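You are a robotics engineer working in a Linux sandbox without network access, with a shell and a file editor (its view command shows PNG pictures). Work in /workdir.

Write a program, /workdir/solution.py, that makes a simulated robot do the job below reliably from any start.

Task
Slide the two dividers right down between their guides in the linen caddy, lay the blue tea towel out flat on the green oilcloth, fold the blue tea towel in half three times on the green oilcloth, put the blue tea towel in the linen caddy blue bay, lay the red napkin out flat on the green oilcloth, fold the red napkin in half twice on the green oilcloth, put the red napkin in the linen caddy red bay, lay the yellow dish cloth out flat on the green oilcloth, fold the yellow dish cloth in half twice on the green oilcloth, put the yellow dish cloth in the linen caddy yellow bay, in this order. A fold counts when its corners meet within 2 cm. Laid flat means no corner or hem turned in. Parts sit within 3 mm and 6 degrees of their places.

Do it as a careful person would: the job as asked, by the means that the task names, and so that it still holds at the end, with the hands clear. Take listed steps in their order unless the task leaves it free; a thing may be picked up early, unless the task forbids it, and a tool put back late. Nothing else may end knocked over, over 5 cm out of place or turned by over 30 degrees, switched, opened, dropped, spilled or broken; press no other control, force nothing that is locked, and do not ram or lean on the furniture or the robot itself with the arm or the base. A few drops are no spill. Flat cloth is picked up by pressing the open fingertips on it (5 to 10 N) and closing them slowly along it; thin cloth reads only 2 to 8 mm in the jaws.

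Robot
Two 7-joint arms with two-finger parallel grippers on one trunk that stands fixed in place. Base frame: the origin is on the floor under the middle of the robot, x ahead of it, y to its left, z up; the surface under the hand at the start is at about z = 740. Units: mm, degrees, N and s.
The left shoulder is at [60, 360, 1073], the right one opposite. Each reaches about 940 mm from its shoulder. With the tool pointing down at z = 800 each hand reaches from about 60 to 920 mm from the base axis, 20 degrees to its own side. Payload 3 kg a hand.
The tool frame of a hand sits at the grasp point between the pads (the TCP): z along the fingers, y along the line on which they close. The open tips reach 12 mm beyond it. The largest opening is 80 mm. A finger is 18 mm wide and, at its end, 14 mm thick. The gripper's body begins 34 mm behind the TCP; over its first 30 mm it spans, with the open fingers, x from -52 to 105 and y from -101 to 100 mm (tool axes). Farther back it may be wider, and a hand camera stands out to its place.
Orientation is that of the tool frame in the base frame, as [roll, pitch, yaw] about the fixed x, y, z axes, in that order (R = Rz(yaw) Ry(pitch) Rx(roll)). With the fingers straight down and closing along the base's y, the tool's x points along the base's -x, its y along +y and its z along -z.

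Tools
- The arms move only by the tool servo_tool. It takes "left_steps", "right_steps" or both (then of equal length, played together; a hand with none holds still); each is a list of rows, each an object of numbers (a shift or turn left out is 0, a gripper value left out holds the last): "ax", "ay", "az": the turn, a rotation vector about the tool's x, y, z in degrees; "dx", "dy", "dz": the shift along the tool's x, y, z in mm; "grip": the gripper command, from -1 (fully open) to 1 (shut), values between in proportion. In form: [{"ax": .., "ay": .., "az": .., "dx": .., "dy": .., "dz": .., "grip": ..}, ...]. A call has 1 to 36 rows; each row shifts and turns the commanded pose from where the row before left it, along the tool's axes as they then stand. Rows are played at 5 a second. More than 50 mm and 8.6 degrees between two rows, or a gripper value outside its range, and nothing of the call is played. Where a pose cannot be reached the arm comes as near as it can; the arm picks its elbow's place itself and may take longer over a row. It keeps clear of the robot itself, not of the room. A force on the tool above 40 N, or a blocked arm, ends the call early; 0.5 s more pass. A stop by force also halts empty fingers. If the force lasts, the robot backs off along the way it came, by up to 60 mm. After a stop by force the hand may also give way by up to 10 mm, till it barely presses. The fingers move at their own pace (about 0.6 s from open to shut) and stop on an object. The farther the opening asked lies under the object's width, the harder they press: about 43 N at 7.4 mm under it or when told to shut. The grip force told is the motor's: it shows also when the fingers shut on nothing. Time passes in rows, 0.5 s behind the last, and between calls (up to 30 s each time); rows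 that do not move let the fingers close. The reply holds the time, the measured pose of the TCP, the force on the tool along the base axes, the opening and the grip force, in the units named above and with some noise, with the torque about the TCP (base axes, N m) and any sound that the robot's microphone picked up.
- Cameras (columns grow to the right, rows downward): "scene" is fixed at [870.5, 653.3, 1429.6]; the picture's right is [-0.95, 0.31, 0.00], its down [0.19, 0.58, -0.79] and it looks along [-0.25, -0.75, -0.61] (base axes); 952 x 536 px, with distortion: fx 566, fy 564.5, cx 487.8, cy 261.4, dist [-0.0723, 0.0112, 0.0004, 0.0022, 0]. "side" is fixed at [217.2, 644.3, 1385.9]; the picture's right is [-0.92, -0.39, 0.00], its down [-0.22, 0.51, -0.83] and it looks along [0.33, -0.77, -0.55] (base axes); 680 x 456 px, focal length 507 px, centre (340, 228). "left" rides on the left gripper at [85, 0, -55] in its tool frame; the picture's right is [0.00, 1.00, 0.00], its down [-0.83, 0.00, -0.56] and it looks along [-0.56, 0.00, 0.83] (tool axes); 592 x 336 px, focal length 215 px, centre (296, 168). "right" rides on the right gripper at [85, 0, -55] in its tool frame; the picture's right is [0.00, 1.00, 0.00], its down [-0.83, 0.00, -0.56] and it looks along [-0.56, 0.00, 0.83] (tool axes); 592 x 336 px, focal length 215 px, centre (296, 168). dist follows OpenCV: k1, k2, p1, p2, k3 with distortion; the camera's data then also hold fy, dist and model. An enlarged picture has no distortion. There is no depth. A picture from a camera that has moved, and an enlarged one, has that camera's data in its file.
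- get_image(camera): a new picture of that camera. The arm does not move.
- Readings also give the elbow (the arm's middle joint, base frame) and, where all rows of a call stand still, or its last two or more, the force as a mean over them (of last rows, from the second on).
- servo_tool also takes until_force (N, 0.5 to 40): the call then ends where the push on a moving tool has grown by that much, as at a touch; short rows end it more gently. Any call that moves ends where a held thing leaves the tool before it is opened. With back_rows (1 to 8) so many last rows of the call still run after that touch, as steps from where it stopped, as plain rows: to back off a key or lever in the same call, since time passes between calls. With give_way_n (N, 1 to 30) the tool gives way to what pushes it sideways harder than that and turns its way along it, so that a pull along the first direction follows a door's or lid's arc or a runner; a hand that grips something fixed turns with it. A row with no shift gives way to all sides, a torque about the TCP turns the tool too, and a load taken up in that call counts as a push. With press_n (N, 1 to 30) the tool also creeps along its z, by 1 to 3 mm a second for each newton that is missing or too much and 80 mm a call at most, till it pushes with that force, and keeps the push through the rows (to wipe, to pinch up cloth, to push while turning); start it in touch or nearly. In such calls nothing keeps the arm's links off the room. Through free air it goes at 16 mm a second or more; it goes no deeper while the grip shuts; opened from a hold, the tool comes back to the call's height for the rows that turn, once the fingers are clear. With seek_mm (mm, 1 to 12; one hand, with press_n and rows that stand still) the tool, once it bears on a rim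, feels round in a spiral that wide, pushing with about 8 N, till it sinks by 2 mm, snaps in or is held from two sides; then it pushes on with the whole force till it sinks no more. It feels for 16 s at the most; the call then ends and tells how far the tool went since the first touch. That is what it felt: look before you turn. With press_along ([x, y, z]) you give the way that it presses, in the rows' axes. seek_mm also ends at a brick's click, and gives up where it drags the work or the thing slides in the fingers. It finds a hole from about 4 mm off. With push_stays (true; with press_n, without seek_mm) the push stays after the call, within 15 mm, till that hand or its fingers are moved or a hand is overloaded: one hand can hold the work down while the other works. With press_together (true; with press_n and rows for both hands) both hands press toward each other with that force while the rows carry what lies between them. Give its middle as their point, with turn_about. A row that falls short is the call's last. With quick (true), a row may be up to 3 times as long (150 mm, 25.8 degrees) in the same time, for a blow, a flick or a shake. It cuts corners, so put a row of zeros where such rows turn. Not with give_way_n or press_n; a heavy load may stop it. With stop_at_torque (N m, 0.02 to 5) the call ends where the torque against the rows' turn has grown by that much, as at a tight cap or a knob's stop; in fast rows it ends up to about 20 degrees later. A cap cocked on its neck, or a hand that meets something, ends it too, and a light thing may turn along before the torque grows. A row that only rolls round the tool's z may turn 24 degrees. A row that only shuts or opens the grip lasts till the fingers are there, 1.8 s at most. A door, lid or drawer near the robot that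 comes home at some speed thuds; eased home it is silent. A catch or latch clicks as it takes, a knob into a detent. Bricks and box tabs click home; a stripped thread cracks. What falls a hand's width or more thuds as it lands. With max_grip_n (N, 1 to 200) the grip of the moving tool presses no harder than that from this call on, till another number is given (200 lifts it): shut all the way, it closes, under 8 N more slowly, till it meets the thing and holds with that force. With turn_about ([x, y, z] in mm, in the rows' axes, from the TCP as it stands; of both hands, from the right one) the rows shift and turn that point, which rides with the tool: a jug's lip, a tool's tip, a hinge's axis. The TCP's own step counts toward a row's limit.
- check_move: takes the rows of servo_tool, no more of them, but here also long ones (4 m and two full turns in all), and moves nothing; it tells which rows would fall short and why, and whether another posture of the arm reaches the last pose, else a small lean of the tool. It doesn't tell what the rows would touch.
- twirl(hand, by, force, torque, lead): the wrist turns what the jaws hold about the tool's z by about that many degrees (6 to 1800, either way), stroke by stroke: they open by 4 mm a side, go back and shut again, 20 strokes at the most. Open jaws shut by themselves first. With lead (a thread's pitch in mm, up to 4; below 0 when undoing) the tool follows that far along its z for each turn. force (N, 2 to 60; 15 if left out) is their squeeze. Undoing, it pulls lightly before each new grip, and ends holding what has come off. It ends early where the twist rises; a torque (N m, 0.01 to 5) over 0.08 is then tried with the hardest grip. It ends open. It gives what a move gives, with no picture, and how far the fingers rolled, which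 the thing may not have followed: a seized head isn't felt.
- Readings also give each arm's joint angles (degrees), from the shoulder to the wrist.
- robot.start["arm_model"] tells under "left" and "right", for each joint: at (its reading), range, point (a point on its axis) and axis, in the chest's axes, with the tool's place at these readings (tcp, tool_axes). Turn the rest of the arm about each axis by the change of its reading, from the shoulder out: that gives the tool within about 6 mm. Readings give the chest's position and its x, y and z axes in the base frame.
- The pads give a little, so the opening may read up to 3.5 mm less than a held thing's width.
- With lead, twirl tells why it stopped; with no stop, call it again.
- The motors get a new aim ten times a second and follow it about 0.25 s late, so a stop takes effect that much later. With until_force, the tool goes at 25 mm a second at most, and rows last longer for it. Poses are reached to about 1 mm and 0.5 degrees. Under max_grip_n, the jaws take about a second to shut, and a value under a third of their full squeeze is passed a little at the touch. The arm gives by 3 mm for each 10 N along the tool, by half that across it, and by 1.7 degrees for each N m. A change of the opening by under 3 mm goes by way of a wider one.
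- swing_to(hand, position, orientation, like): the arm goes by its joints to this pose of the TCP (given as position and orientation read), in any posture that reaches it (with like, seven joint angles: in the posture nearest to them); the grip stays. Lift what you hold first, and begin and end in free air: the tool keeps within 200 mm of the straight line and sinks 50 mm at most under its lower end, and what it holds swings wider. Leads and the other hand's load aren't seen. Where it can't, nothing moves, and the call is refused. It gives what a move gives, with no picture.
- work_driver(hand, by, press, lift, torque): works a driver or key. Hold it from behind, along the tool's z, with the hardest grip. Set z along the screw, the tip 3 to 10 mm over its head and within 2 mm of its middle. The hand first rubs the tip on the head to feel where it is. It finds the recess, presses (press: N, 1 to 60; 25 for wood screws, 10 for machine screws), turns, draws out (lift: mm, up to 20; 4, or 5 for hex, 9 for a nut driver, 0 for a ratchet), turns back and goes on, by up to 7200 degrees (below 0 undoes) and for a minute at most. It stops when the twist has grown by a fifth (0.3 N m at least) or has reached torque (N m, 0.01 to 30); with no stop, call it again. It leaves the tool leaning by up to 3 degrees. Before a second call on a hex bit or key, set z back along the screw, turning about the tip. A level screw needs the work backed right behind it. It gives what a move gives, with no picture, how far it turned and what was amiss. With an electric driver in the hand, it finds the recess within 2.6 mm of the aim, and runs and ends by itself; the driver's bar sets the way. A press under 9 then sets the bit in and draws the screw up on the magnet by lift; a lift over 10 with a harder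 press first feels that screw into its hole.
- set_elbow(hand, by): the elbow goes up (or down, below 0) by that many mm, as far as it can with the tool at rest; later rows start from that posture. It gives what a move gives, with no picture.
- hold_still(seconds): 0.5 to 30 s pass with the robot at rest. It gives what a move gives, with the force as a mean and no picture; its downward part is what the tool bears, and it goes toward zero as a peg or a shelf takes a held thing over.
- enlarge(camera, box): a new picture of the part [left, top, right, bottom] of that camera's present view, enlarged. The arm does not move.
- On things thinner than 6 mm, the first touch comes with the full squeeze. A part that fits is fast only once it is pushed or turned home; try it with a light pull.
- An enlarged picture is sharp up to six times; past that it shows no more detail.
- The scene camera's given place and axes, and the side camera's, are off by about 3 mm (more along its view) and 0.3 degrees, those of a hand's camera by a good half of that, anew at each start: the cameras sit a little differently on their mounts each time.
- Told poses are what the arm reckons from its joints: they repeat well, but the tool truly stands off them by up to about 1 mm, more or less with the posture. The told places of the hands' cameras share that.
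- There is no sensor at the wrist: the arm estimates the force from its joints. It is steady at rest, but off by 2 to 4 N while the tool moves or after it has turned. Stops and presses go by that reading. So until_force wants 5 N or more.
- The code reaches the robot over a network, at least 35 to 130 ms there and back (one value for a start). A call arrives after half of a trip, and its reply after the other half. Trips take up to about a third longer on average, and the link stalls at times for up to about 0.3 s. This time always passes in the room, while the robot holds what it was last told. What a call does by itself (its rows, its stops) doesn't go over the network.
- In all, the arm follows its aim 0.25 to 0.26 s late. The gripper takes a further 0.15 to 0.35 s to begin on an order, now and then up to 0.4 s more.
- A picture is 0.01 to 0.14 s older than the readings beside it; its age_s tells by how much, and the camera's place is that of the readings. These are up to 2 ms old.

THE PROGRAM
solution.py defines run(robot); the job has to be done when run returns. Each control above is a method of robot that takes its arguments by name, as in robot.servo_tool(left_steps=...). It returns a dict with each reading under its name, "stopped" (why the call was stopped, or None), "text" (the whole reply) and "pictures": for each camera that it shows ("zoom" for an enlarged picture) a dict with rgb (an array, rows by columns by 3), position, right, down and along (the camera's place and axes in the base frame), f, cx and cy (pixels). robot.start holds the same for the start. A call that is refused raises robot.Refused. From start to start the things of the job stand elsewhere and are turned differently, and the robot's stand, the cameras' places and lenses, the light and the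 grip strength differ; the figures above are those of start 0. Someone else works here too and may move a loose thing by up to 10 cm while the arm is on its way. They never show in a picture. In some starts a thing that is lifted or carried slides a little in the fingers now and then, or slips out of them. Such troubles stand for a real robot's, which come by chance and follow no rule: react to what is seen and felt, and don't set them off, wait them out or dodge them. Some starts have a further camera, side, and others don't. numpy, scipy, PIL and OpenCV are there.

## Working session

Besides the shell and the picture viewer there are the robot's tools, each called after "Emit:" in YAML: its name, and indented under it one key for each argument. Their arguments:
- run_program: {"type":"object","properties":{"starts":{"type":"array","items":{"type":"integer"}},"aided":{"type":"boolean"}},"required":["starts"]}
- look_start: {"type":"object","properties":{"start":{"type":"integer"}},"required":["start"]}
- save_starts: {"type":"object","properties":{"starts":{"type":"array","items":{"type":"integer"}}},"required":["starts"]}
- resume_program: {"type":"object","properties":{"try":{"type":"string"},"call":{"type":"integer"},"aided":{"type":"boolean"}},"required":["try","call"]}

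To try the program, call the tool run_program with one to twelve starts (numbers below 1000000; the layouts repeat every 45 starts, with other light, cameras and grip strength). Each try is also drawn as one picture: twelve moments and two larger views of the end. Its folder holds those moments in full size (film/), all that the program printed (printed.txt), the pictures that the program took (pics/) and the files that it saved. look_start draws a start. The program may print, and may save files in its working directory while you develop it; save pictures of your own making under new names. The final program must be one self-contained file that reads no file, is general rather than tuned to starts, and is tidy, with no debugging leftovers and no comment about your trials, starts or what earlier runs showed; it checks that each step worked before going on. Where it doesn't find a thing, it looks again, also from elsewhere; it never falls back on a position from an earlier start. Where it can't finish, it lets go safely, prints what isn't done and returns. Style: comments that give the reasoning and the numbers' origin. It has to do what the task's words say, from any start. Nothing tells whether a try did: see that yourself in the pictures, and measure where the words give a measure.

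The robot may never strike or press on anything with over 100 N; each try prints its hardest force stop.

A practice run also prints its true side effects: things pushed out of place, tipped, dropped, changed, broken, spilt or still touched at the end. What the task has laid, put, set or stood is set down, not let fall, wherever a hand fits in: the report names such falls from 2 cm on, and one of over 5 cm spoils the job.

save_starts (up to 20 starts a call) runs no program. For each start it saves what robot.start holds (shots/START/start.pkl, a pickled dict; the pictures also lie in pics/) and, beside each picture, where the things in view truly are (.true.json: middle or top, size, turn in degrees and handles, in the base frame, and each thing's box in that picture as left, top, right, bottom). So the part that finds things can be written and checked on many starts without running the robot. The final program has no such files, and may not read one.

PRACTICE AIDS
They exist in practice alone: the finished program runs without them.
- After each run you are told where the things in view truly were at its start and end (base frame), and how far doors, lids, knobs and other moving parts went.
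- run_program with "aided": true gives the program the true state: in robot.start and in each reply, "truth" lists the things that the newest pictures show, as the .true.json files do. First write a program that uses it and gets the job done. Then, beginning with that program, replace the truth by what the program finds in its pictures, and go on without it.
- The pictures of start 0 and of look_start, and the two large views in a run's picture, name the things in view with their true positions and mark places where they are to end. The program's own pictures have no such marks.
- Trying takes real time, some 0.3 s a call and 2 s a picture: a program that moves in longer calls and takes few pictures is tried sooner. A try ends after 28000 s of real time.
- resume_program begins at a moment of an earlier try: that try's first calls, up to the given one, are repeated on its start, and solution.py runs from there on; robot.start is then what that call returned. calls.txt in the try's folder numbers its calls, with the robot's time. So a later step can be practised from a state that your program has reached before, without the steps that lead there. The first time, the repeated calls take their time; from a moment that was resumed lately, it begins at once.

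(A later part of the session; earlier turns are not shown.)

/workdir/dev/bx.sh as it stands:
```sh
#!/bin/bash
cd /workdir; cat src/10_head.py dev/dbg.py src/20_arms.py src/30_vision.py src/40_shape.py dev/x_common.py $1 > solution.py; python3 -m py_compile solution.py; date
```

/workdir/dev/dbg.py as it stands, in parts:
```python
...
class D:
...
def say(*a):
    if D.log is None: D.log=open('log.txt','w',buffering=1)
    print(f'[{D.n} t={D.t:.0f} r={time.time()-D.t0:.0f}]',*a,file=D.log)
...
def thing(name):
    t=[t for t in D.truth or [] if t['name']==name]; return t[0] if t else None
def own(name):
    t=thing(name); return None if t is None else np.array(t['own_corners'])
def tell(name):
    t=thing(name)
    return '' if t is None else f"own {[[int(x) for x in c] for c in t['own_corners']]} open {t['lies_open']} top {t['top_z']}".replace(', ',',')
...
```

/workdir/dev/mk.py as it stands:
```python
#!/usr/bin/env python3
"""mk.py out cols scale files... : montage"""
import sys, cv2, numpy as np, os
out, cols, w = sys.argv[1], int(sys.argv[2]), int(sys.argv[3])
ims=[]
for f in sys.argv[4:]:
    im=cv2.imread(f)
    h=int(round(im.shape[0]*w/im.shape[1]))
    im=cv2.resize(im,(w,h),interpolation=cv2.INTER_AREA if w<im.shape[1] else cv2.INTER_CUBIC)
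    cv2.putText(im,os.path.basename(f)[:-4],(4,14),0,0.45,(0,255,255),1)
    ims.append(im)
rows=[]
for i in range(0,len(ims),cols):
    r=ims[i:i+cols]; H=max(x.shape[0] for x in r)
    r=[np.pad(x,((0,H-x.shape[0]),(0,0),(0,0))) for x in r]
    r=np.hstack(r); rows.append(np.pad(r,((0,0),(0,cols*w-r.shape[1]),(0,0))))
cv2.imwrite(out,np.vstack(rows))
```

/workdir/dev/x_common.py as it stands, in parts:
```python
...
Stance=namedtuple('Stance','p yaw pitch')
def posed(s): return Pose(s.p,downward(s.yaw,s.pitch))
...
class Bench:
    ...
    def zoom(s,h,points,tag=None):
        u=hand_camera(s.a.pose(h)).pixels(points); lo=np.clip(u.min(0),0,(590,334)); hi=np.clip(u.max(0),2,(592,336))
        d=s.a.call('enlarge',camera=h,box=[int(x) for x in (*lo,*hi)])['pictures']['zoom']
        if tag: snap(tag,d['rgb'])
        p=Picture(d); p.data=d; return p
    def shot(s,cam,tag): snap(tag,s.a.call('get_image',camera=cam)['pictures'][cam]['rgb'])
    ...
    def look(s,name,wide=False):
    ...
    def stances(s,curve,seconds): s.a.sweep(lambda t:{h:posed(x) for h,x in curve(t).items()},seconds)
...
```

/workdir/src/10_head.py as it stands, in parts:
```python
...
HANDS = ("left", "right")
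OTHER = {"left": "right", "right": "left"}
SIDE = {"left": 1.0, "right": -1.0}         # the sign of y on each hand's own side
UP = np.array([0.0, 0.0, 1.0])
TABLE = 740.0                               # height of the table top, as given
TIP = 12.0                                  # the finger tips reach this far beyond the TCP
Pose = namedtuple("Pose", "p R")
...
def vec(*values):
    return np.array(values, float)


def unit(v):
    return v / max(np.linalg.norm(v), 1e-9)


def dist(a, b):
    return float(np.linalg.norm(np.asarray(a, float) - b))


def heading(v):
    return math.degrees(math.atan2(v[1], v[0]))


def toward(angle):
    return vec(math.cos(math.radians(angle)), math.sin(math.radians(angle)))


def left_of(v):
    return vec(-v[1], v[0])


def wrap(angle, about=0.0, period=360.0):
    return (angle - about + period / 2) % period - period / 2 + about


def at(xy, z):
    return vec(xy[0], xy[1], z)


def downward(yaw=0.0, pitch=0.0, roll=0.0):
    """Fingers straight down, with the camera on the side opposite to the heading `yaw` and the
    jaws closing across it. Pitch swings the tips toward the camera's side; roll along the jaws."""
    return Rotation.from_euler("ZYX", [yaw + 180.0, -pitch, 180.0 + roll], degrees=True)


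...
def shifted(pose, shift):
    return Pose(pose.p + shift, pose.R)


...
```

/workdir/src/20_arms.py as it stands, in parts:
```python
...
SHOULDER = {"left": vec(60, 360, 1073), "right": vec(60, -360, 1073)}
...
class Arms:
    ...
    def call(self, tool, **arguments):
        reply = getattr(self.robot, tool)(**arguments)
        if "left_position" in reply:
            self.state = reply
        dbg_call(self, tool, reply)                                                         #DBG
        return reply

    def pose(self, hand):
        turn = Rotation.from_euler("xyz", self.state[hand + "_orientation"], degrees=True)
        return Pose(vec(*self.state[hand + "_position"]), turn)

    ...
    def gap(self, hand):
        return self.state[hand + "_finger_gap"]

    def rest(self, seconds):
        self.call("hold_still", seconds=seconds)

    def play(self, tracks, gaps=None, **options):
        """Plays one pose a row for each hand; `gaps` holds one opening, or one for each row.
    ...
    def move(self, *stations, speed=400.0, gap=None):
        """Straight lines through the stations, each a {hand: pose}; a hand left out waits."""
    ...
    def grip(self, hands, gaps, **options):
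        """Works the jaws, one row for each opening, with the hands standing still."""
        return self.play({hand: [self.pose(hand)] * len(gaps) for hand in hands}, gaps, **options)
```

View /workdir/view/a.png

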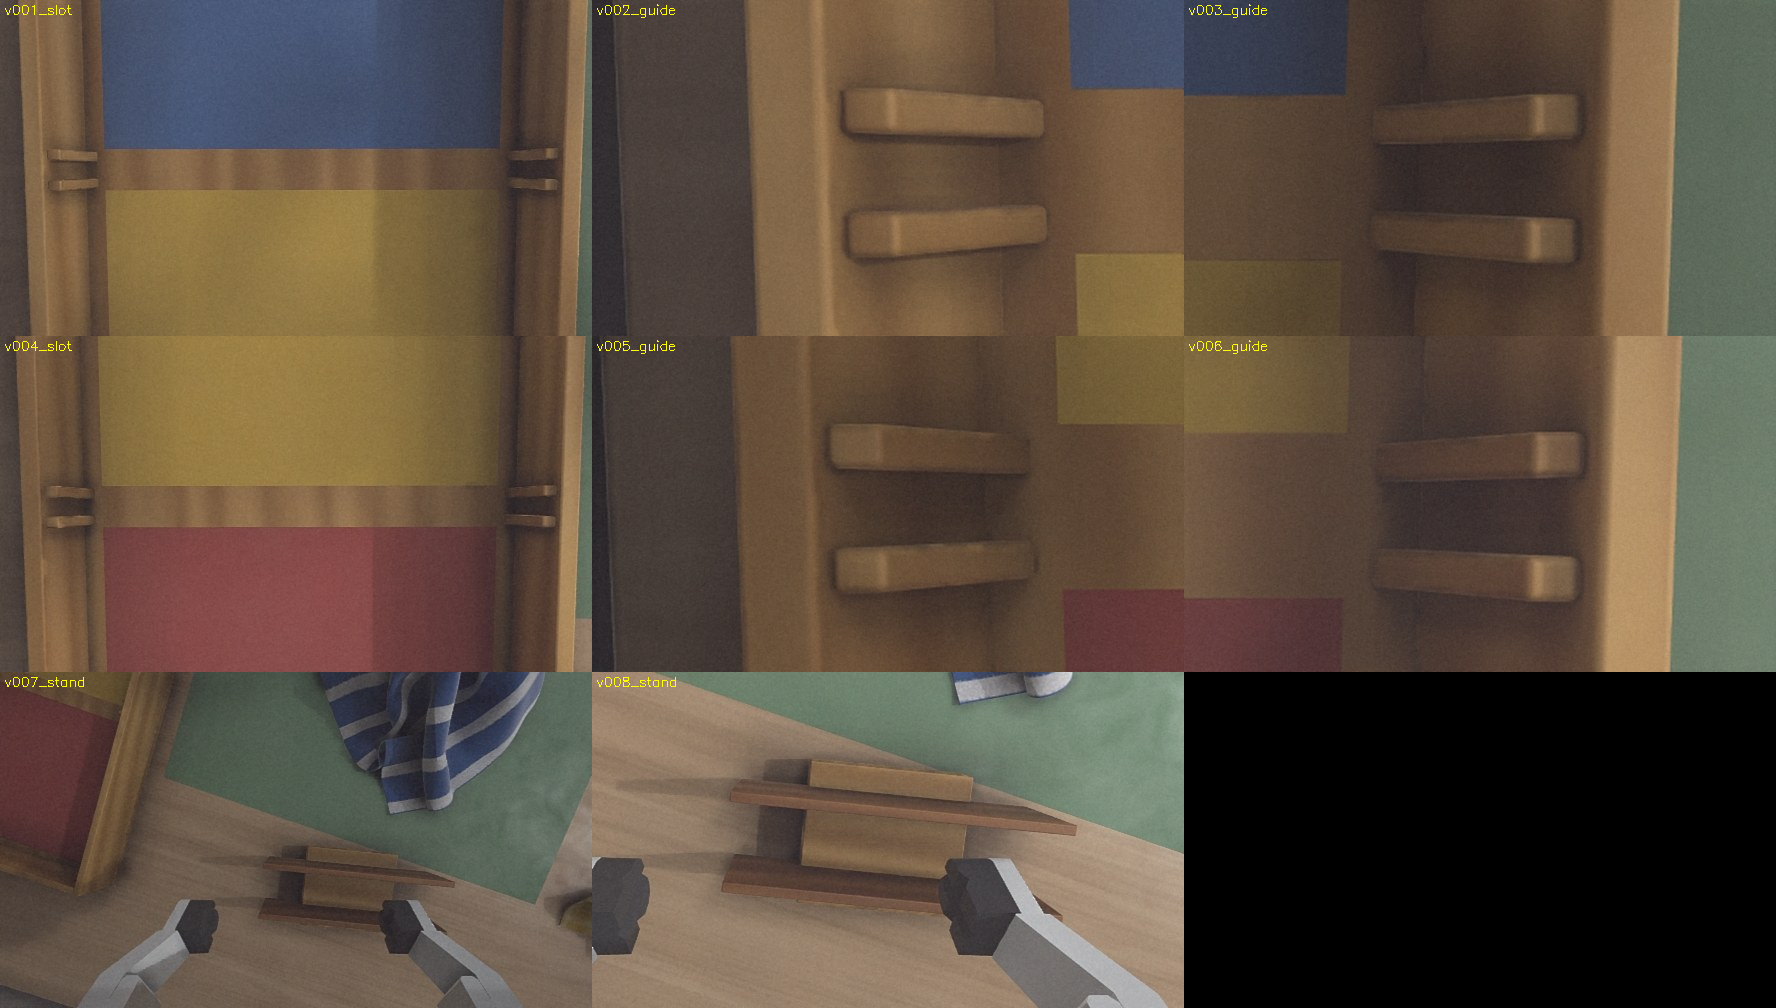

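```bash
cd /workdir; for s in 0 1 2 4 5 6 7 8; do echo -n "S$s: "; grep -h pinch runs/009_start$s/log.txt | python3 -c "
import sys,re
for l in sys.stdin:
    n=re.findall(r'-?\d+\.?\d*',l.split('pinch')[1]); n=[float(x) for x in n]
    print('/'.join(f'z{n[i+2]-752:.1f} F{n[i+3]:.0f} g{n[i+4]}' for i in range(0,len(n),5)),end=' ; ')
"; echo; done; grep -h NOTE runs/009_start*/log.txt | cut -c1-200 | head; tail -22 runs/009_start8/log.txt | head -8 | cut -c1-220; sed -n 1,60p runs/009_start0/calls.txt | cut -c1-170 | sed -n 18,26p
```

```text
S0: z3.5 F7 g1.8/z5.7 F7 g2.2 ; z83.8 F2 g0.0/z130.9 F-0 g0.0 ; z83.9 F0 g0.0/z132.1 F-1 g0.0 ; z84.5 F1 g0.0/z133.6 F-1 g0.0 ; z3.0 F8 g2.5/z1.7 F8 g1.8 ; z1.8 F3 g1.8/z1.7 F22 g0.0 ; z3.2 F8 g2.0/z2.3 F7 g2.5 ; z84.2 F2 g0.0/z120.2 F2 g0.0 ; z86.0 F3 g0.0/z105.0 F2 g0.0 ; 
S1: z5.3 F7 g8.2 ; z3.5 F6 g0.0 ; z2.0 F6 g10.3 ; z1.5 F7 g1.8/z3.0 F8 g2.6 ; z1.9 F6 g2.1/z1.9 F8 g2.1 ; z3.0 F7 g12.0/z2.2 F4 g0.0 ; z3.5 F9 g7.5/z3.5 F4 g0.0 ; z2.2 F7 g2.6/z2.0 F7 g2.1 ; z2.2 F8 g1.8/z4.1 F7 g2.7 ; z2.7 F8 g4.2/z3.2 F8 g1.8 ; z4.1 F5 g2.5/z1.9 F7 g0.0 ; 
S2: z7.0 F6 g6.7 ; z4.2 F6 g7.5 ; z3.3 F8 g2.9/z4.2 F6 g0.0 ; z4.5 F7 g2.6/z5.0 F6 g2.3 ; z2.3 F6 g2.3/z2.0 F8 g2.3 ; 
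S4: z4.6 F7 g4.8 ; z2.0 F0 g0.0 ; z2.7 F8 g3.1 ; z3.0 F7 g2.2/z1.8 F7 g0.0 ; z3.6 F8 g2.6/z2.5 F2 g0.0 ; z2.9 F4 g1.8/z1.8 F2 g0.0 ; z4.7 F6 g2.0/z1.7 F2 g0.0 ; z2.0 F8 g2.2/z3.5 F2 g0.0 ; z2.8 F6 g2.4/z1.9 F2 g0.0 ; 
S5: z2.4 F8 g5.2 ; z5.2 F6 g2.2 ; z4.0 F6 g2.2/z1.4 F8 g2.6 ; z3.9 F8 g1.9/z3.0 F6 g1.5 ; z3.8 F8 g10.4/z1.9 F4 g0.0 ; z3.5 F7 g2.6/z2.1 F7 g1.9 ; z2.6 F7 g2.2/z3.4 F3 g0.0 ; z2.9 F2 g0.0/z4.0 F7 g2.2 ; z2.5 F7 g0.0/z2.3 F4 g0.0 ; z2.8 F7 g0.0/z1.9 F8 g0.0 ; z2.6 F6 g2.6/z2.1 F4 g0.0 ; 
S6: z3.9 F7 g2.0/z1.7 F6 g2.0 ; z1.7 F6 g2.2/z2.9 F8 g0.0 ; z1.7 F8 g1.7/z5.2 F6 g0.0 ; z1.0 F7 g2.0/z2.5 F8 g2.2 ; z1.2 F7 g1.7/z1.9 F7 g1.7 ; z10.0 F11 g1.7/z4.0 F7 g2.5 ; 
S7: z5.3 F7 g6.9 ; z2.2 F1 g0.0 ; z4.1 F8 g2.7 ; z2.0 F7 g2.4/z1.3 F6 g1.8 ; z2.0 F5 g0.0/z1.3 F8 g0.0 ; z1.7 F6 g0.0/z1.5 F6 g0.0 ; z1.6 F6 g0.0/z1.5 F8 g0.0 ; z3.8 F5 g0.0/z3.3 F3 g0.0 ; z4.6 F2 g0.0/z3.5 F3 g0.0 ; z5.3 F6 g2.4/z1.3 F6 g0.0 ; z3.5 F8 g1.8/z5.1 F5 g2.4 ; 
S8: z3.8 F8 g4.8 ; z2.0 F6 g0.0 ; z2.0 F7 g3.2 ; z1.8 F6 g1.4/z2.6 F8 g0.0 ; z1.9 F9 g0.0/z2.5 F8 g2.0 ; z1.2 F7 g2.4/z1.8 F4 g0.0 ; z6.4 F8 g1.8/z2.3 F8 g0.0 ; z2.8 F1 g0.0/z3.5 F7 g2.8 ; z4.3 F6 g2.6/z2.4 F6 g2.6 ; z2.2 F3 g0.0/z2.6 F4 g1.8 ; 
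  File "solution.py", line 633, in run
    try: main(Bench(robot))
         ~~~~^^^^^^^^^^^^^^
  File "solution.py", line 647, in main
    s.flatten(name,9)
    ~~~~~~~~~^^^^^^^^
  File "solution.py", line 620, in flatten
    s.look(name); s.stuck=0 if s.share>last+0.04 else min(2,s.stuck+0.5); last=s.share
18 33.9 s enlarge
19 37.9 s servo_tool
20 38.7 s servo_tool
21 39.7 s servo_tool
22 40.9 s servo_tool
23 42.5 s servo_tool
24 45.3 s servo_tool
25 45.4 s enlarge
26 45.6 s enlarge
```

View /workdir/runs/009_start4/film.png

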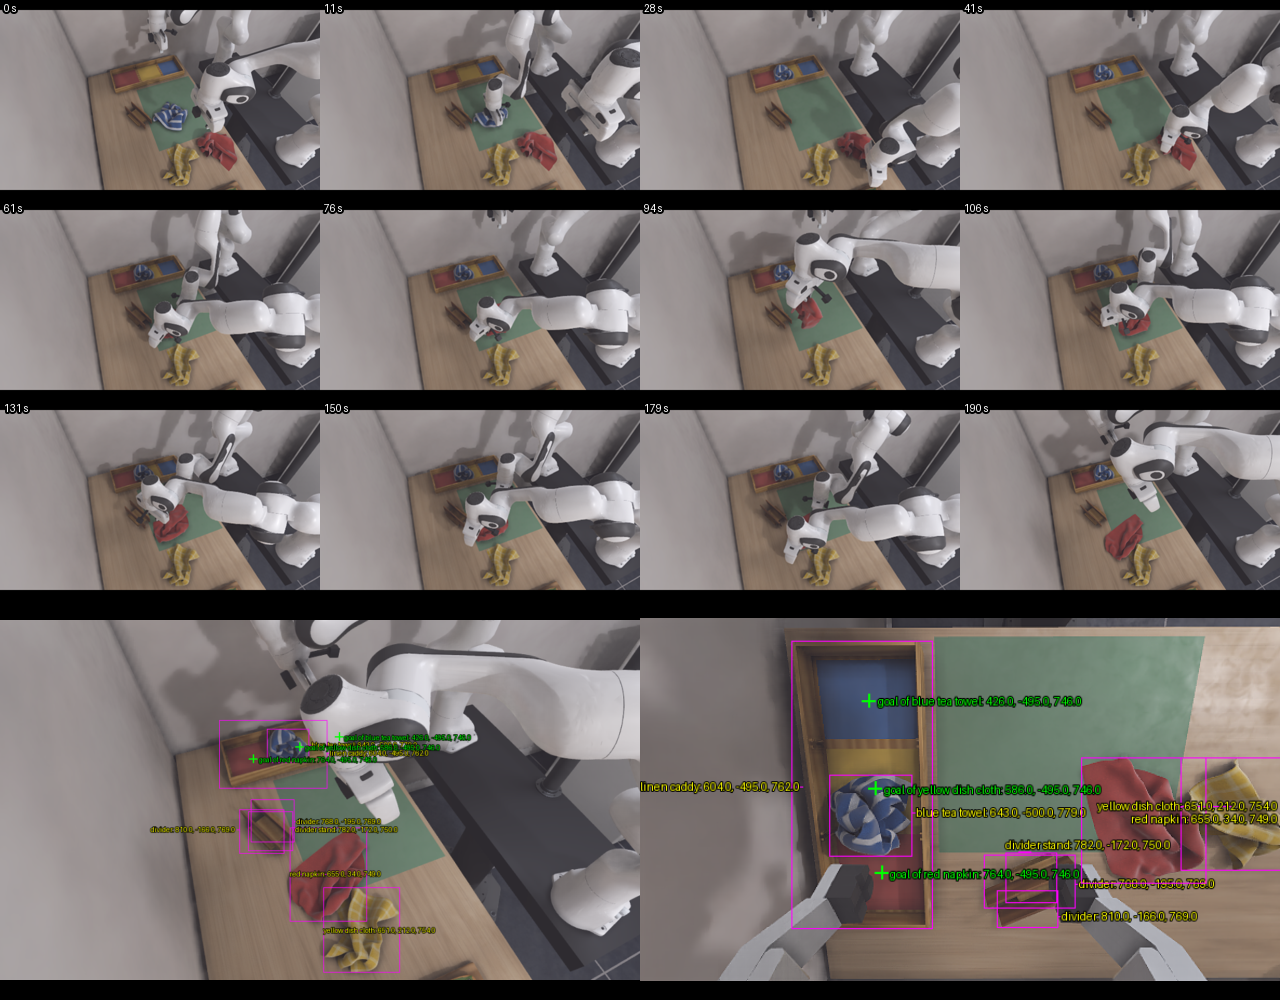

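```bash
cd /workdir; cat > dev/e6.py <<'EOF'
def main(s):
    name=B; s.look(name); cs=own(name); near=sorted(cs,key=lambda c:c[0])[:2]; L,R=sorted([c[:2] for c in near],key=lambda c:-c[1])
    say(s.a.state['text'])
    variants=[(40,14,0,1,0),(40,14,0,5,0),(40,14,1,5,0),(30,24,1,4,0),(30,24,0,1,0),(40,14,1,5,5),(40,14,-1,5,0)]
    for k,(G,I,mode,n,roll) in enumerate(variants):
        s.look(name); l=unit(R-L); q=L+l*(13+k*32); q=s.ring[np.linalg.norm(s.ring-q,axis=1).argmin()]; inw=left_of(l)
        yaw=heading(l); Rt=downward(yaw,0,roll)
        tips=[Rt.apply([0,y,0]) for y in (-20,20)]; say('lower finger is outer:',min(tips,key=lambda t:t[2])[:2]@inw<0)
        if roll and min(tips,key=lambda t:t[2])[:2]@inw>0: Rt=downward(yaw,0,-roll)
        p=Pose(at(q+inw*I,759),Rt); obs=Pose(at(q+inw*I+l*185,800),downward(yaw+180,-12))
        s.a.move({'left':shifted(p,UP*80),'right':shifted(obs,UP*60)},gap=G); s.a.move({'left':p,'right':obs},speed=200); s.a.grip(['right'],[80])
        box=[at(q+inw*(I+a),z) for a in (-55,55) for z in (735,790)]
        s.a.grip(['left'],[G,G],press_n=7); p=s.a.pose('left'); z0=p.p[2]
        if k in (0,5): s.zoom('right',box,'p')
        gaps=[G*(1-(i+1)/n) for i in range(n)]
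        s.a.play({'left':[shifted(p,at(inw*mode*(G-g)/2,0)) for g in gaps]},gaps,press_n=7); s.a.rest(0.5)
        p=s.a.pose('left'); say(k,variants[k],round(z0,1),p.p,s.a.gap('left'),s.a.state['left_ft_force']); s.zoom('right',box,f'c{k}')
        s.a.move({'left':shifted(p,at(inw*15,30))},speed=100); s.zoom('right',box,f'u{k}'); say(s.a.gap('left'),tell(name))
        s.a.move({'left':Pose(at(q+inw*I,757),Rt)},speed=100); s.a.grip(['left'],[40]); s.a.move({'left':Pose(at(q+inw*I,800),Rt)}); s.zoom('right',box,f'r{k}'); say(tell(name))
EOF
dev/bx.sh dev/e6.py
```

```text
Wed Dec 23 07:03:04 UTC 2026
```

Emit:
resume_program:
  try: "009_start3"
  call: 32
  aided: true

```text
start 3: the program ran to its end; ended at 158 s after 117 calls; force stops 0; side effects: none; picture: runs/010_start3/film.png
truly, at the start (base frame, mm): divider middle [853.0, -146.0, 769.0], turned 83.0 degrees; divider middle [902.0, -152.0, 769.0], turned 83.0 degrees; blue tea towel middle [644.0, -101.0, 758.0], its own corners [[604.0, -214.0, 742.0], [602.0, -99.0, 741.0], [692.0, -20.0, 741.0], [787.0, -167.0, 742.0]], 27% lying open; green oilcloth top [571.0, -90.0, 740.0], turned 90.0 degrees; linen caddy blue bay top [476.0, -445.0, 746.0], turned 90.0 degrees; red napkin middle [509.0, 199.0, 759.0], its own corners [[517.0, 115.0, 741.0], [598.0, 196.0, 768.0], [541.0, 328.0, 752.0], [432.0, 155.0, 741.0]], 28% lying open; linen caddy red bay top [814.0, -445.0, 746.0], turned 90.0 degrees; yellow dish cloth middle [739.0, 265.0, 754.0], its own corners [[854.0, 272.0, 753.0], [804.0, 287.0, 741.0], [624.0, 312.0, 741.0], [703.0, 159.0, 742.0]], 37% lying open; linen caddy yellow bay top [636.0, -445.0, 746.0], turned 90.0 degrees; linen caddy middle [654.0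, -445.0, 762.0], turned -90.0 degrees; green baguette pizza middle [566.0, 461.0, 761.0], turned 88.0 degrees; serving board middle [566.0, 495.0, 746.0], turned 90.0 degrees; red baguette pizza middle [566.0, 529.0, 761.0], turned 93.0 degrees; divider stand middle [877.0, -149.0, 750.0], turned 83.0 degrees
truly, at the end (base frame, mm): divider middle [852.0, -146.0, 769.0], turned 83.0 degrees; divider middle [902.0, -152.0, 769.0], turned 83.0 degrees; blue tea towel middle [545.0, -88.0, 743.0], its own corners [[685.0, -286.0, 756.0], [687.0, 112.0, 742.0], [394.0, 104.0, 741.0], [407.0, -289.0, 743.0]], 92% lying open; green oilcloth top [571.0, -90.0, 740.0], turned 90.0 degrees; linen caddy blue bay top [476.0, -445.0, 746.0], turned 90.0 degrees; red napkin middle [509.0, 199.0, 758.0], its own corners [[517.0, 115.0, 741.0], [598.0, 196.0, 768.0], [541.0, 328.0, 752.0], [432.0, 155.0, 741.0]], 28% lying open; linen caddy red bay top [814.0, -445.0, 746.0], turned 90.0 degrees; yellow dish cloth middle [739.0, 265.0, 754.0], its own corners [[854.0, 272.0, 753.0], [804.0, 287.0, 741.0], [624.0, 312.0, 741.0], [703.0, 159.0, 742.0]], 37% lying open; linen caddy yellow bay top [636.0, -445.0, 746.0], turned 90.0 degrees; linen caddy middle [654.0, -445.0, 762.0], turned -90.0 degrees; divider stand middle [877.0, -149.0, 750.0], turned 83.0 degrees
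```

```bash
cd /workdir; grep -v 'look\|lower finger' runs/010_start3/log.txt | cut -c1-150 | grep -v '^left_\|^right_\|^chest' | head -50; python3 dev/mk.py view/a.png 5 380 runs/010_start3/v*.jpg
```

```text
[3 t=50 r=78] time_s: 49.6
left joints allow a turn about the tool's z of: [260.0, -100.0]
right joints allow a turn about the tool's z of: [110.0, -260.0]
[13 t=59 r=88] 0 (40, 14, 0, 1, 0) 754.4 [450.9  88.1 754.3] 2.3 [-0.7, 1.2, 8.2]
[16 t=60 r=92] 2.3 own [[719,-293,756],[715,117,743],[465,102,768],[441,-302,744]] open 0.94 top 781.0
[20 t=64 r=95] own [[719,-293,756],[714,117,743],[434,101,741],[441,-302,744]] open 0.96 top 756.0
[29 t=75 r=107] 1 (40, 14, 0, 5, 0) 754.1 [446.4  56.8 753.8] 2.3 [-0.4, -0.7, 7.7]
[32 t=76 r=110] 2.3 own [[719,-290,756],[704,119,742],[446,98,766],[441,-303,743]] open 0.92 top 781.0
[36 t=79 r=117] own [[719,-290,756],[704,119,742],[422,100,741],[441,-303,743]] open 0.95 top 756.0
[45 t=90 r=128] 2 (40, 14, 1, 5, 0) 753.6 [459.2  21.9 753.7] 2.3 [-2.0, 0.7, 6.6]
[48 t=91 r=131] 2.3 own [[719,-289,756],[704,119,742],[436,89,764],[442,-304,744]] open 0.89 top 782.0
[52 t=94 r=136] own [[719,-287,756],[698,119,742],[412,98,741],[442,-305,742]] open 0.95 top 756.0
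[61 t=105 r=149] 3 (30, 24, 1, 4, 0) 754.2 [468.   -7.1 754.1] 1.6 [-2.7, 0.0, 9.3]
[64 t=106 r=152] 1.6 own [[718,-287,756],[696,121,742],[423,65,741],[440,-301,745]] open 0.9 top 786.0
[68 t=110 r=159] own [[718,-287,756],[694,121,742],[404,83,741],[440,-302,744]] open 0.93 top 759.0
[77 t=122 r=170] 4 (30, 24, 0, 1, 0) 754.5 [458.6 -40.6 753.9] 0.0 [-1.7, 0.3, 7.2]
[80 t=123 r=173] 0.0 own [[716,-287,756],[694,121,742],[405,82,741],[437,-293,744]] open 0.92 top 759.0
[84 t=126 r=176] own [[716,-287,756],[694,121,742],[405,83,741],[437,-293,744]] open 0.92 top 759.0
[94 t=138 r=188] 5 (40, 14, 1, 5, 5) 755.2 [470.8 -71.1 753.7] 2.7 [-3.0, -0.3, 4.7]
[97 t=139 r=192] 2.7 own [[716,-287,756],[694,121,742],[405,76,741],[436,-283,744]] open 0.87 top 788.0
[101 t=142 r=197] own [[715,-286,756],[694,121,742],[404,89,741],[437,-295,743]] open 0.93 top 761.0
[110 t=153 r=210] 6 (40, 14, -1, 5, 0) 753.8 [ 428.3 -103.3  753.8] 2.3 [0.3, -0.8, 8.1]
[113 t=154 r=214] 2.3 own [[694,-283,756],[689,113,742],[394,103,741],[415,-290,744]] open 0.9 top 782.0
[117 t=158 r=220] own [[685,-286,756],[687,112,742],[394,104,741],[407,-289,743]] open 0.92 top 757.0
```

View /workdir/view/a.png

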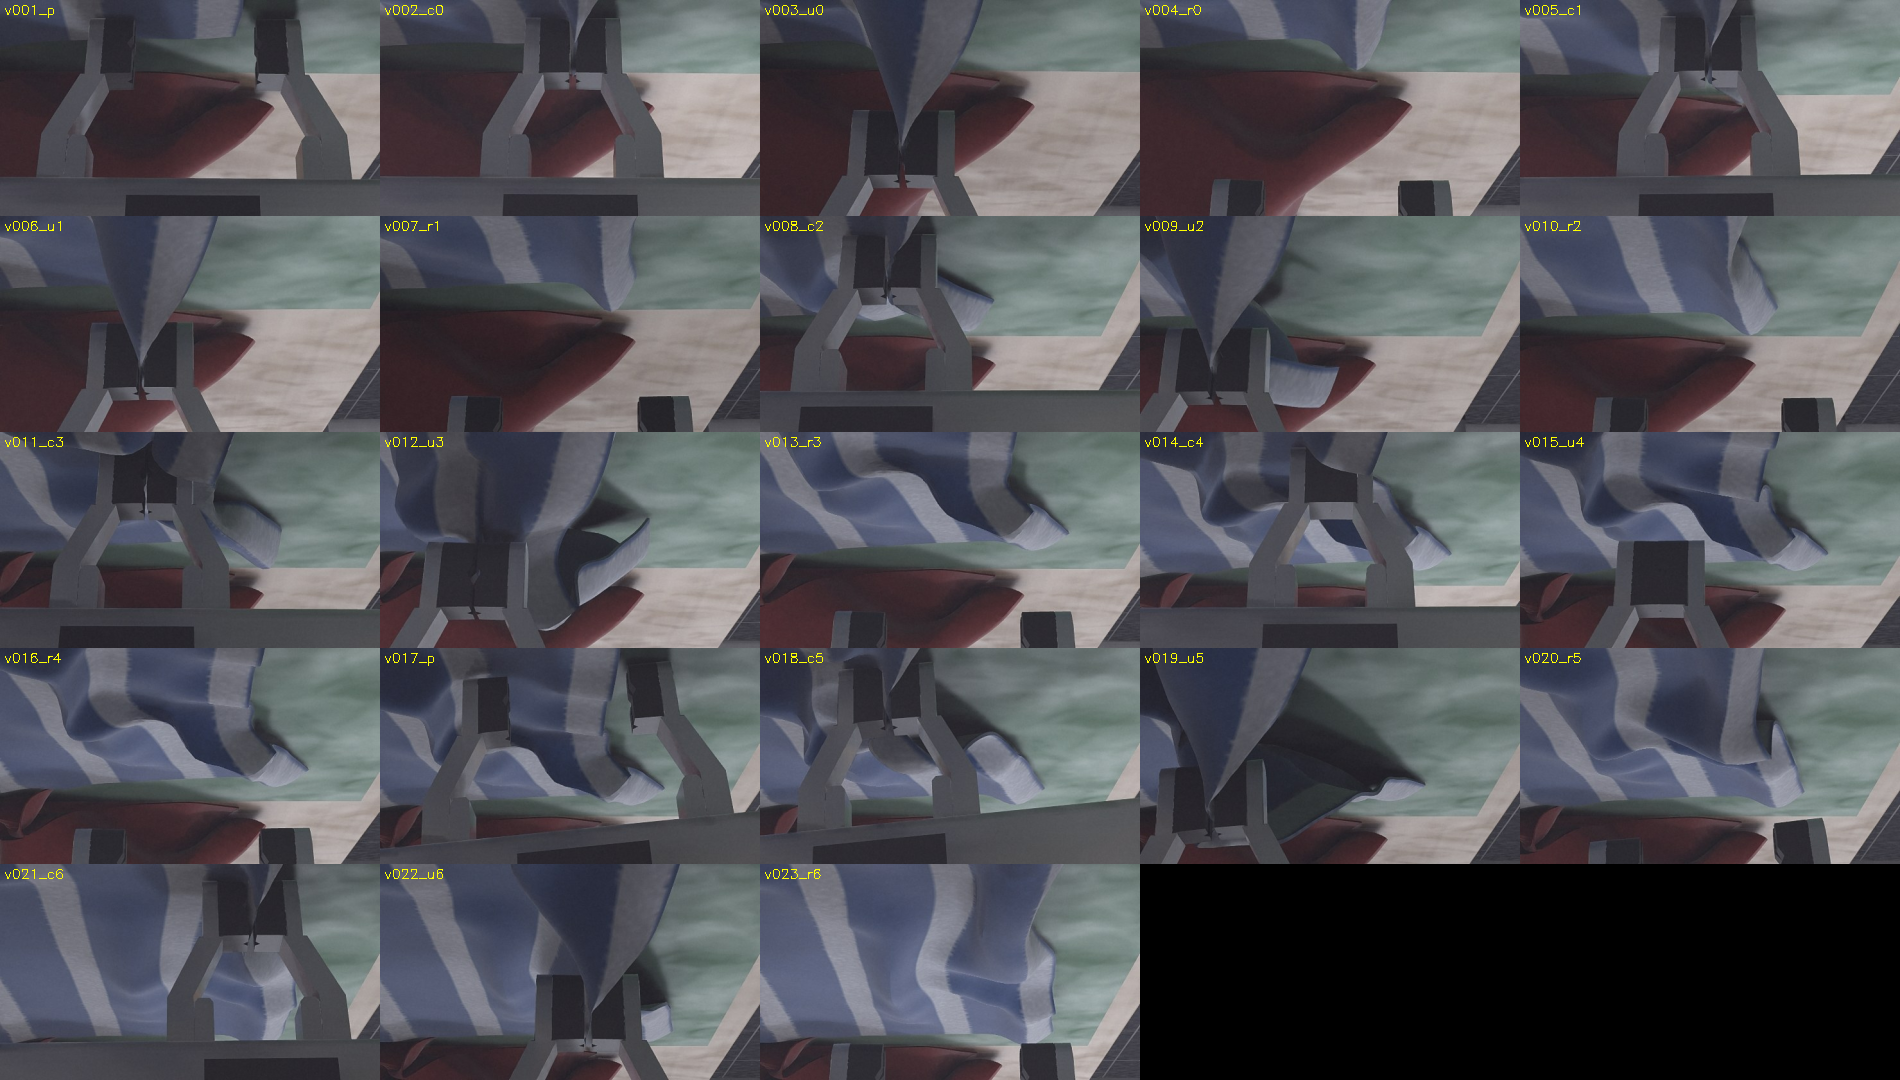

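```bash
cd /workdir
cat > dev/x_fold.py <<'EOF'
def rect_of(s):
    (c,(a,b),ang)=cv2.minAreaRect(s.ring.astype(np.float32)); return vec(*c),[(toward(ang),a),(toward(ang+90),b)]
def closeup(s,tag):
    lo,hi=s.ring.min(0)-15,s.ring.max(0)+15
    for h in HANDS: s.zoom(h,[[x,y,745] for x in (lo[0],hi[0]) for y in (lo[1],hi[1])],tag)
def errs(name):
    c=own(name); return ' '.join(f'{i}{j}:{dist(c[i],c[j]):.0f}' for i,j in itertools.combinations(range(4),2))
def midfold(s,name,across,layers,hands,G=50,turn=0,end=None,press=7):
    """across: rough direction along which the cloth is halved"""
    c,sides=rect_of(s); (u,L),(v,W)=sorted(sides,key=lambda x:-abs(x[0]@across)); u=u*np.sign(u@across); v=v*np.sign(v[1])
    say('rect',c,round(L),round(W),round(heading(v))); z=TABLE+TIP+2*layers+6
    if len(hands)==2: st={h:Stance(at(c+SIDE[h]*v*(W/2-14),z),heading(-SIDE[h]*v),(12 if h=='right' and W>350 else -10 if W<200 else 0)) for h in HANDS}
    else:
        h=hands[0]; az=heading(c-SHOULDER[h][:2]); st={h:Stance(at(c,z),wrap(heading(v),az-SIDE[h]*turn*0-SIDE[h]*10,180),0)}; s.a.move({OTHER[h]:s.park[OTHER[h]]})
    poses={h:posed(x) for h,x in st.items()}
    s.a.move({h:shifted(p,UP*90) for h,p in poses.items()},gap=G,speed=500); s.a.move(poses,speed=200)
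    s.a.grip(hands,[G,G],press_n=press); z0=[s.a.pose(h).p[2] for h in hands]; s.a.grip(hands,[0],press_n=press)
    say('pinch',z0,[(s.a.pose(h).p,s.a.gap(h),s.a.state[h+'_ft_force'][2]) for h in hands])
    H=L/2+15
    def placed(mid,height,angle):
        Rz=Rotation.from_euler('z',angle,degrees=True)
        return {h:Stance(at(mid+Rz.apply(at(x.p[:2]-c,0))[:2],TABLE+TIP+height),x.yaw+angle,x.pitch) for h,x in st.items()}
    s.stances(lambda t:placed(c,5+(H-5)*t,0),1.6); say('up',[s.a.gap(h) for h in hands],tell(name),errs(name)); s.shot('side','up')
    d=toward(heading(u)+turn); end=s.O if end is None else end; a=end-d*(L/4+25); b=end+d*(L/4-12)
    s.stances(lambda t:placed(c+(a-c)*t,H,turn*t),1.2+abs(turn)/60); low=4*layers+2
    s.stances(lambda t:placed(a+(b-a)*t,low+(H-low)*(1-t)**1.2,turn),2.2)
    s.a.grip(hands,[40]); say('open',tell(name),errs(name))
    s.stances(lambda t:placed(b+d*55*t,low+1,turn),1.0)
    s.look(name); say('after',errs(name)); closeup(s,'f')
EOF
cat > dev/e7.py <<'EOF'
def main(s):
    name=B if D.start==3 else Y; s.look(name); closeup(s,'f')
    midfold(s,name,vec(1,0),1,HANDS)
    midfold(s,name,vec(0,1),2,['right'],G=60)
    if name==B: midfold(s,name,vec(0,1),4,['right'],G=70)
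EOF
sed -i 's#dev/x_common.py \$1#dev/x_common.py "$@"#' dev/bx.sh; dev/bx.sh dev/x_fold.py dev/e7.py
```

```text
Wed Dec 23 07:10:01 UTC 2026
```

Emit:
resume_program:
  try: "009_start3"
  call: 32
  aided: true

```text
start 3: the program ran to its end; ended at 118 s after 52 calls; force stops 0; side effects: none; picture: runs/011_start3/film.png
truly, at the start (base frame, mm): divider middle [853.0, -146.0, 769.0], turned 83.0 degrees; divider middle [902.0, -152.0, 769.0], turned 83.0 degrees; blue tea towel middle [644.0, -101.0, 758.0], its own corners [[604.0, -214.0, 742.0], [602.0, -99.0, 741.0], [692.0, -20.0, 741.0], [787.0, -167.0, 742.0]], 27% lying open; green oilcloth top [571.0, -90.0, 740.0], turned 90.0 degrees; linen caddy blue bay top [476.0, -445.0, 746.0], turned 90.0 degrees; red napkin middle [509.0, 199.0, 759.0], its own corners [[517.0, 115.0, 741.0], [598.0, 196.0, 768.0], [541.0, 328.0, 752.0], [432.0, 155.0, 741.0]], 28% lying open; linen caddy red bay top [814.0, -445.0, 746.0], turned 90.0 degrees; yellow dish cloth middle [739.0, 265.0, 754.0], its own corners [[854.0, 272.0, 753.0], [804.0, 287.0, 741.0], [624.0, 312.0, 741.0], [703.0, 159.0, 742.0]], 37% lying open; linen caddy yellow bay top [636.0, -445.0, 746.0], turned 90.0 degrees; linen caddy middle [654.0, -445.0, 762.0], turned -90.0 degrees; green baguette pizza middle [566.0, 461.0, 761.0], turned 88.0 degrees; serving board middle [566.0, 495.0, 746.0], turned 90.0 degrees; red baguette pizza middle [566.0, 529.0, 761.0], turned 93.0 degrees; divider stand middle [877.0, -149.0, 750.0], turned 83.0 degrees
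truly, at the end (base frame, mm): divider middle [852.0, -146.0, 769.0], turned 83.0 degrees; divider middle [902.0, -152.0, 769.0], turned 83.0 degrees; blue tea towel middle [549.0, -80.0, 752.0], its own corners [[658.0, -91.0, 765.0], [474.0, -113.0, 743.0], [479.0, -97.0, 745.0], [518.0, -173.0, 743.0]], 24% lying open; green oilcloth top [571.0, -90.0, 740.0], turned 90.0 degrees; linen caddy blue bay top [476.0, -445.0, 746.0], turned 90.0 degrees; red napkin middle [510.0, 197.0, 756.0], its own corners [[564.0, 98.0, 748.0], [599.0, 201.0, 770.0], [541.0, 328.0, 753.0], [430.0, 156.0, 741.0]], 30% lying open; linen caddy red bay top [814.0, -445.0, 746.0], turned 90.0 degrees; yellow dish cloth middle [739.0, 265.0, 754.0], its own corners [[854.0, 272.0, 753.0], [804.0, 287.0, 741.0], [624.0, 312.0, 741.0], [703.0, 159.0, 742.0]], 37% lying open; linen caddy yellow bay top [636.0, -445.0, 746.0], turned 90.0 degrees; linen caddy middle [654.0, -445.0, 762.0], turned -90.0 degrees
```

```bash
cd /workdir; cut -c1-190 runs/011_start3/log.txt | sed 's/np.float64//g;s/array//g'; python3 dev/mk.py view/a.png 4 480 runs/011_start3/v*.jpg
```

```text
[3 t=50 r=2] look 1 share 1.05 own [[718,-295,756],[727,113,743],[436,101,741],[441,-302,744]] open 0.96 top 756.0
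[5 t=50 r=3] rect [581.6 -91. ] 290 417 90
[9 t=60 r=25] pinch [(754.5), (756.3)] [(([581.7, 103. , 754.2]), 3.1, 7.7), (([ 582.8, -287.6,  754.9]), 0.0, 8.3)]
[10 t=62 r=33] up [2.7, 0.0] own [[718,-224,756],[578,132,768],[575,141,772],[443,-232,745]] open 0.58 top 909.0 01:383 02:392 03:275 12:10 13:389 23:397
[14 t=68 r=54] open own [[704,-157,756],[505,134,741],[505,143,741],[448,-231,745]] open 0.54 top 790.0 01:353 02:360 03:267 12:9 13:369 23:378
[18 t=72 r=63] look 4 share 0.58 own [[704,-157,756],[505,134,741],[505,143,741],[448,-231,745]] open 0.54 top 790.0
[18 t=72 r=63] after 01:353 02:360 03:267 12:9 13:369 23:378
[20 t=72 r=64] rect [589.5 -59.2] 372 249 173
[25 t=79 r=72] pinch [(756.2)] [(([590.1, -58.6, 755. ]), 0.0, 1.8)]
[26 t=81 r=74] up [0.0] own [[704,-157,756],[505,134,741],[505,143,741],[448,-231,745]] open 0.54 top 790.0 01:353 02:360 03:267 12:9 13:369 23:378
[30 t=87 r=85] open own [[705,-157,756],[505,136,741],[505,145,741],[448,-231,745]] open 0.54 top 780.0 01:355 02:363 03:268 12:9 13:371 23:380
[34 t=91 r=97] look 7 share 0.55 own [[703,-154,756],[504,138,741],[505,147,742],[454,-214,743]] open 0.52 top 779.0
[34 t=91 r=97] after 01:354 02:361 03:256 12:9 13:356 23:365
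[36 t=91 r=98] rect [577.9 -42.5] 355 249 180
[41 t=101 r=119] pinch [(761.8)] [(([578.9, -41.8, 754.6]), 4.3, 9.3)]
[42 t=103 r=128] up [4.3] own [[665,-35,796],[478,18,743],[479,26,741],[509,-47,764]] open 0.14 top 951.0 01:201 02:203 03:160 12:8 13:75 23:82
[46 t=114 r=152] open own [[656,-92,766],[474,-113,743],[479,-97,745],[518,-173,743]] open 0.23 top 778.0 01:185 02:178 03:162 12:17 13:74 23:85
[50 t=117 r=160] look 10 share 0.25 own [[658,-91,765],[474,-113,743],[479,-97,745],[518,-173,743]] open 0.24 top 777.0
[50 t=117 r=160] after 01:187 02:180 03:164 12:17 13:74 23:85
```

View /workdir/view/a.png

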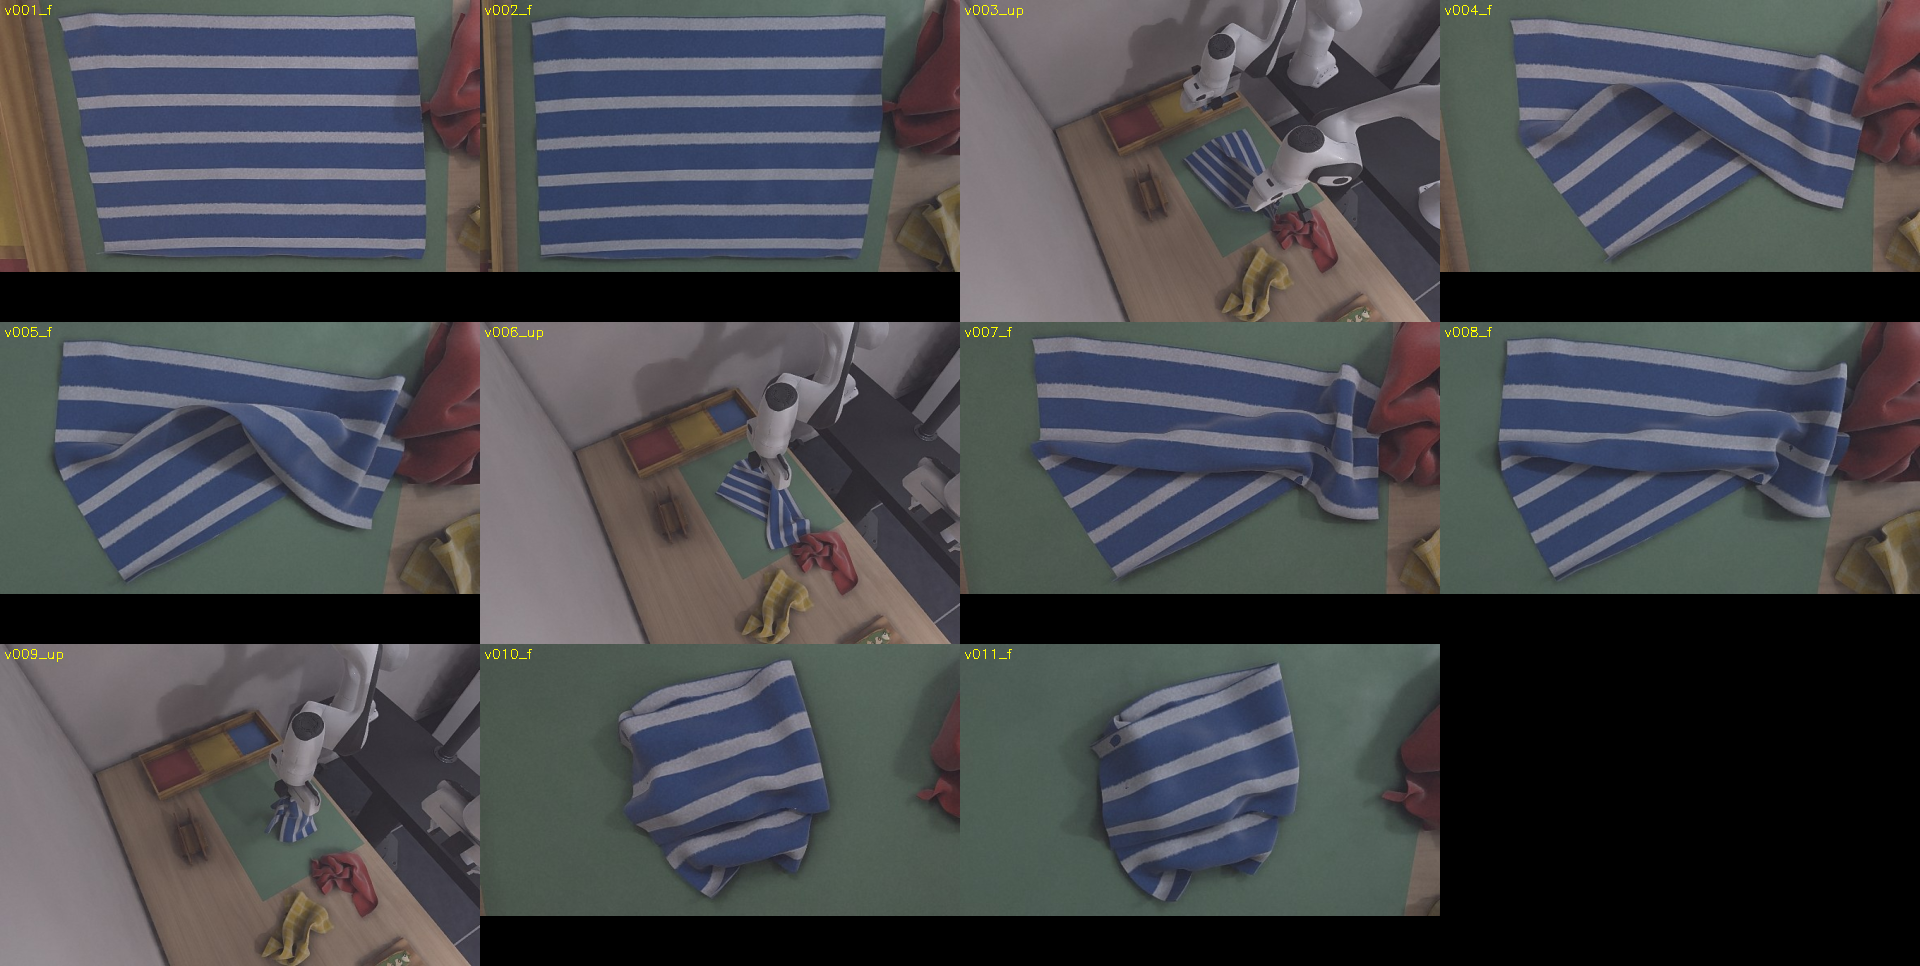

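```bash
cd /workdir; cat > dev/e8.py <<'EOF'
def main(s):
    name=B; s.look(name); c,_=rect_of(s); rng=s.rng
    variants=[(50,1,7,0),(50,10,7,0),(50,10,7,12),(36,8,7,0),(70,14,7,0),(50,10,4,0),(50,10,11,0)]
    for k in range(28):
        G,n,F,pitch=variants[k%len(variants)]
        poses={h:Pose(at(c+vec(rng.uniform(-90,90),SIDE[h]*rng.uniform(90,160)),759),downward(-SIDE[h]*90,pitch)) for h in HANDS}
        s.a.move({h:shifted(s.a.pose(h),UP*40) for h in HANDS},{h:shifted(p,UP*40) for h,p in poses.items()},poses,gap=G)
        s.a.grip(HANDS,[G,G],press_n=F); p=s.a.poses(); t0=D.t
        gaps=[G*(1-(i+1)/n) for i in range(n)]
        s.a.play({h:[shifted(p[h],vec(0,0.15*(i%2*2-1)*(n>1),0)) for i in range(n)] for h in HANDS},gaps,press_n=F); t1=D.t; s.a.rest(0.5)
        out=[(round(p[h].p[2]-752,1),round(s.a.pose(h).p[2]-752,1),s.a.state[h+'_ft_force'][2],s.a.gap(h)) for h in HANDS]
        s.a.play({h:[s.a.pose(h)] for h in HANDS},[G+6],press_n=F)
        s.a.call('get_image',camera='left')
        say(variants[k%len(variants)],f'{t1-t0:.1f}s',out,thing(name)['lies_open'],thing(name)['top_z'])
    s.look(name); closeup(s,'f')
EOF
dev/bx.sh dev/x_fold.py dev/e8.py
```

```text
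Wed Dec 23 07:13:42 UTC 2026
```

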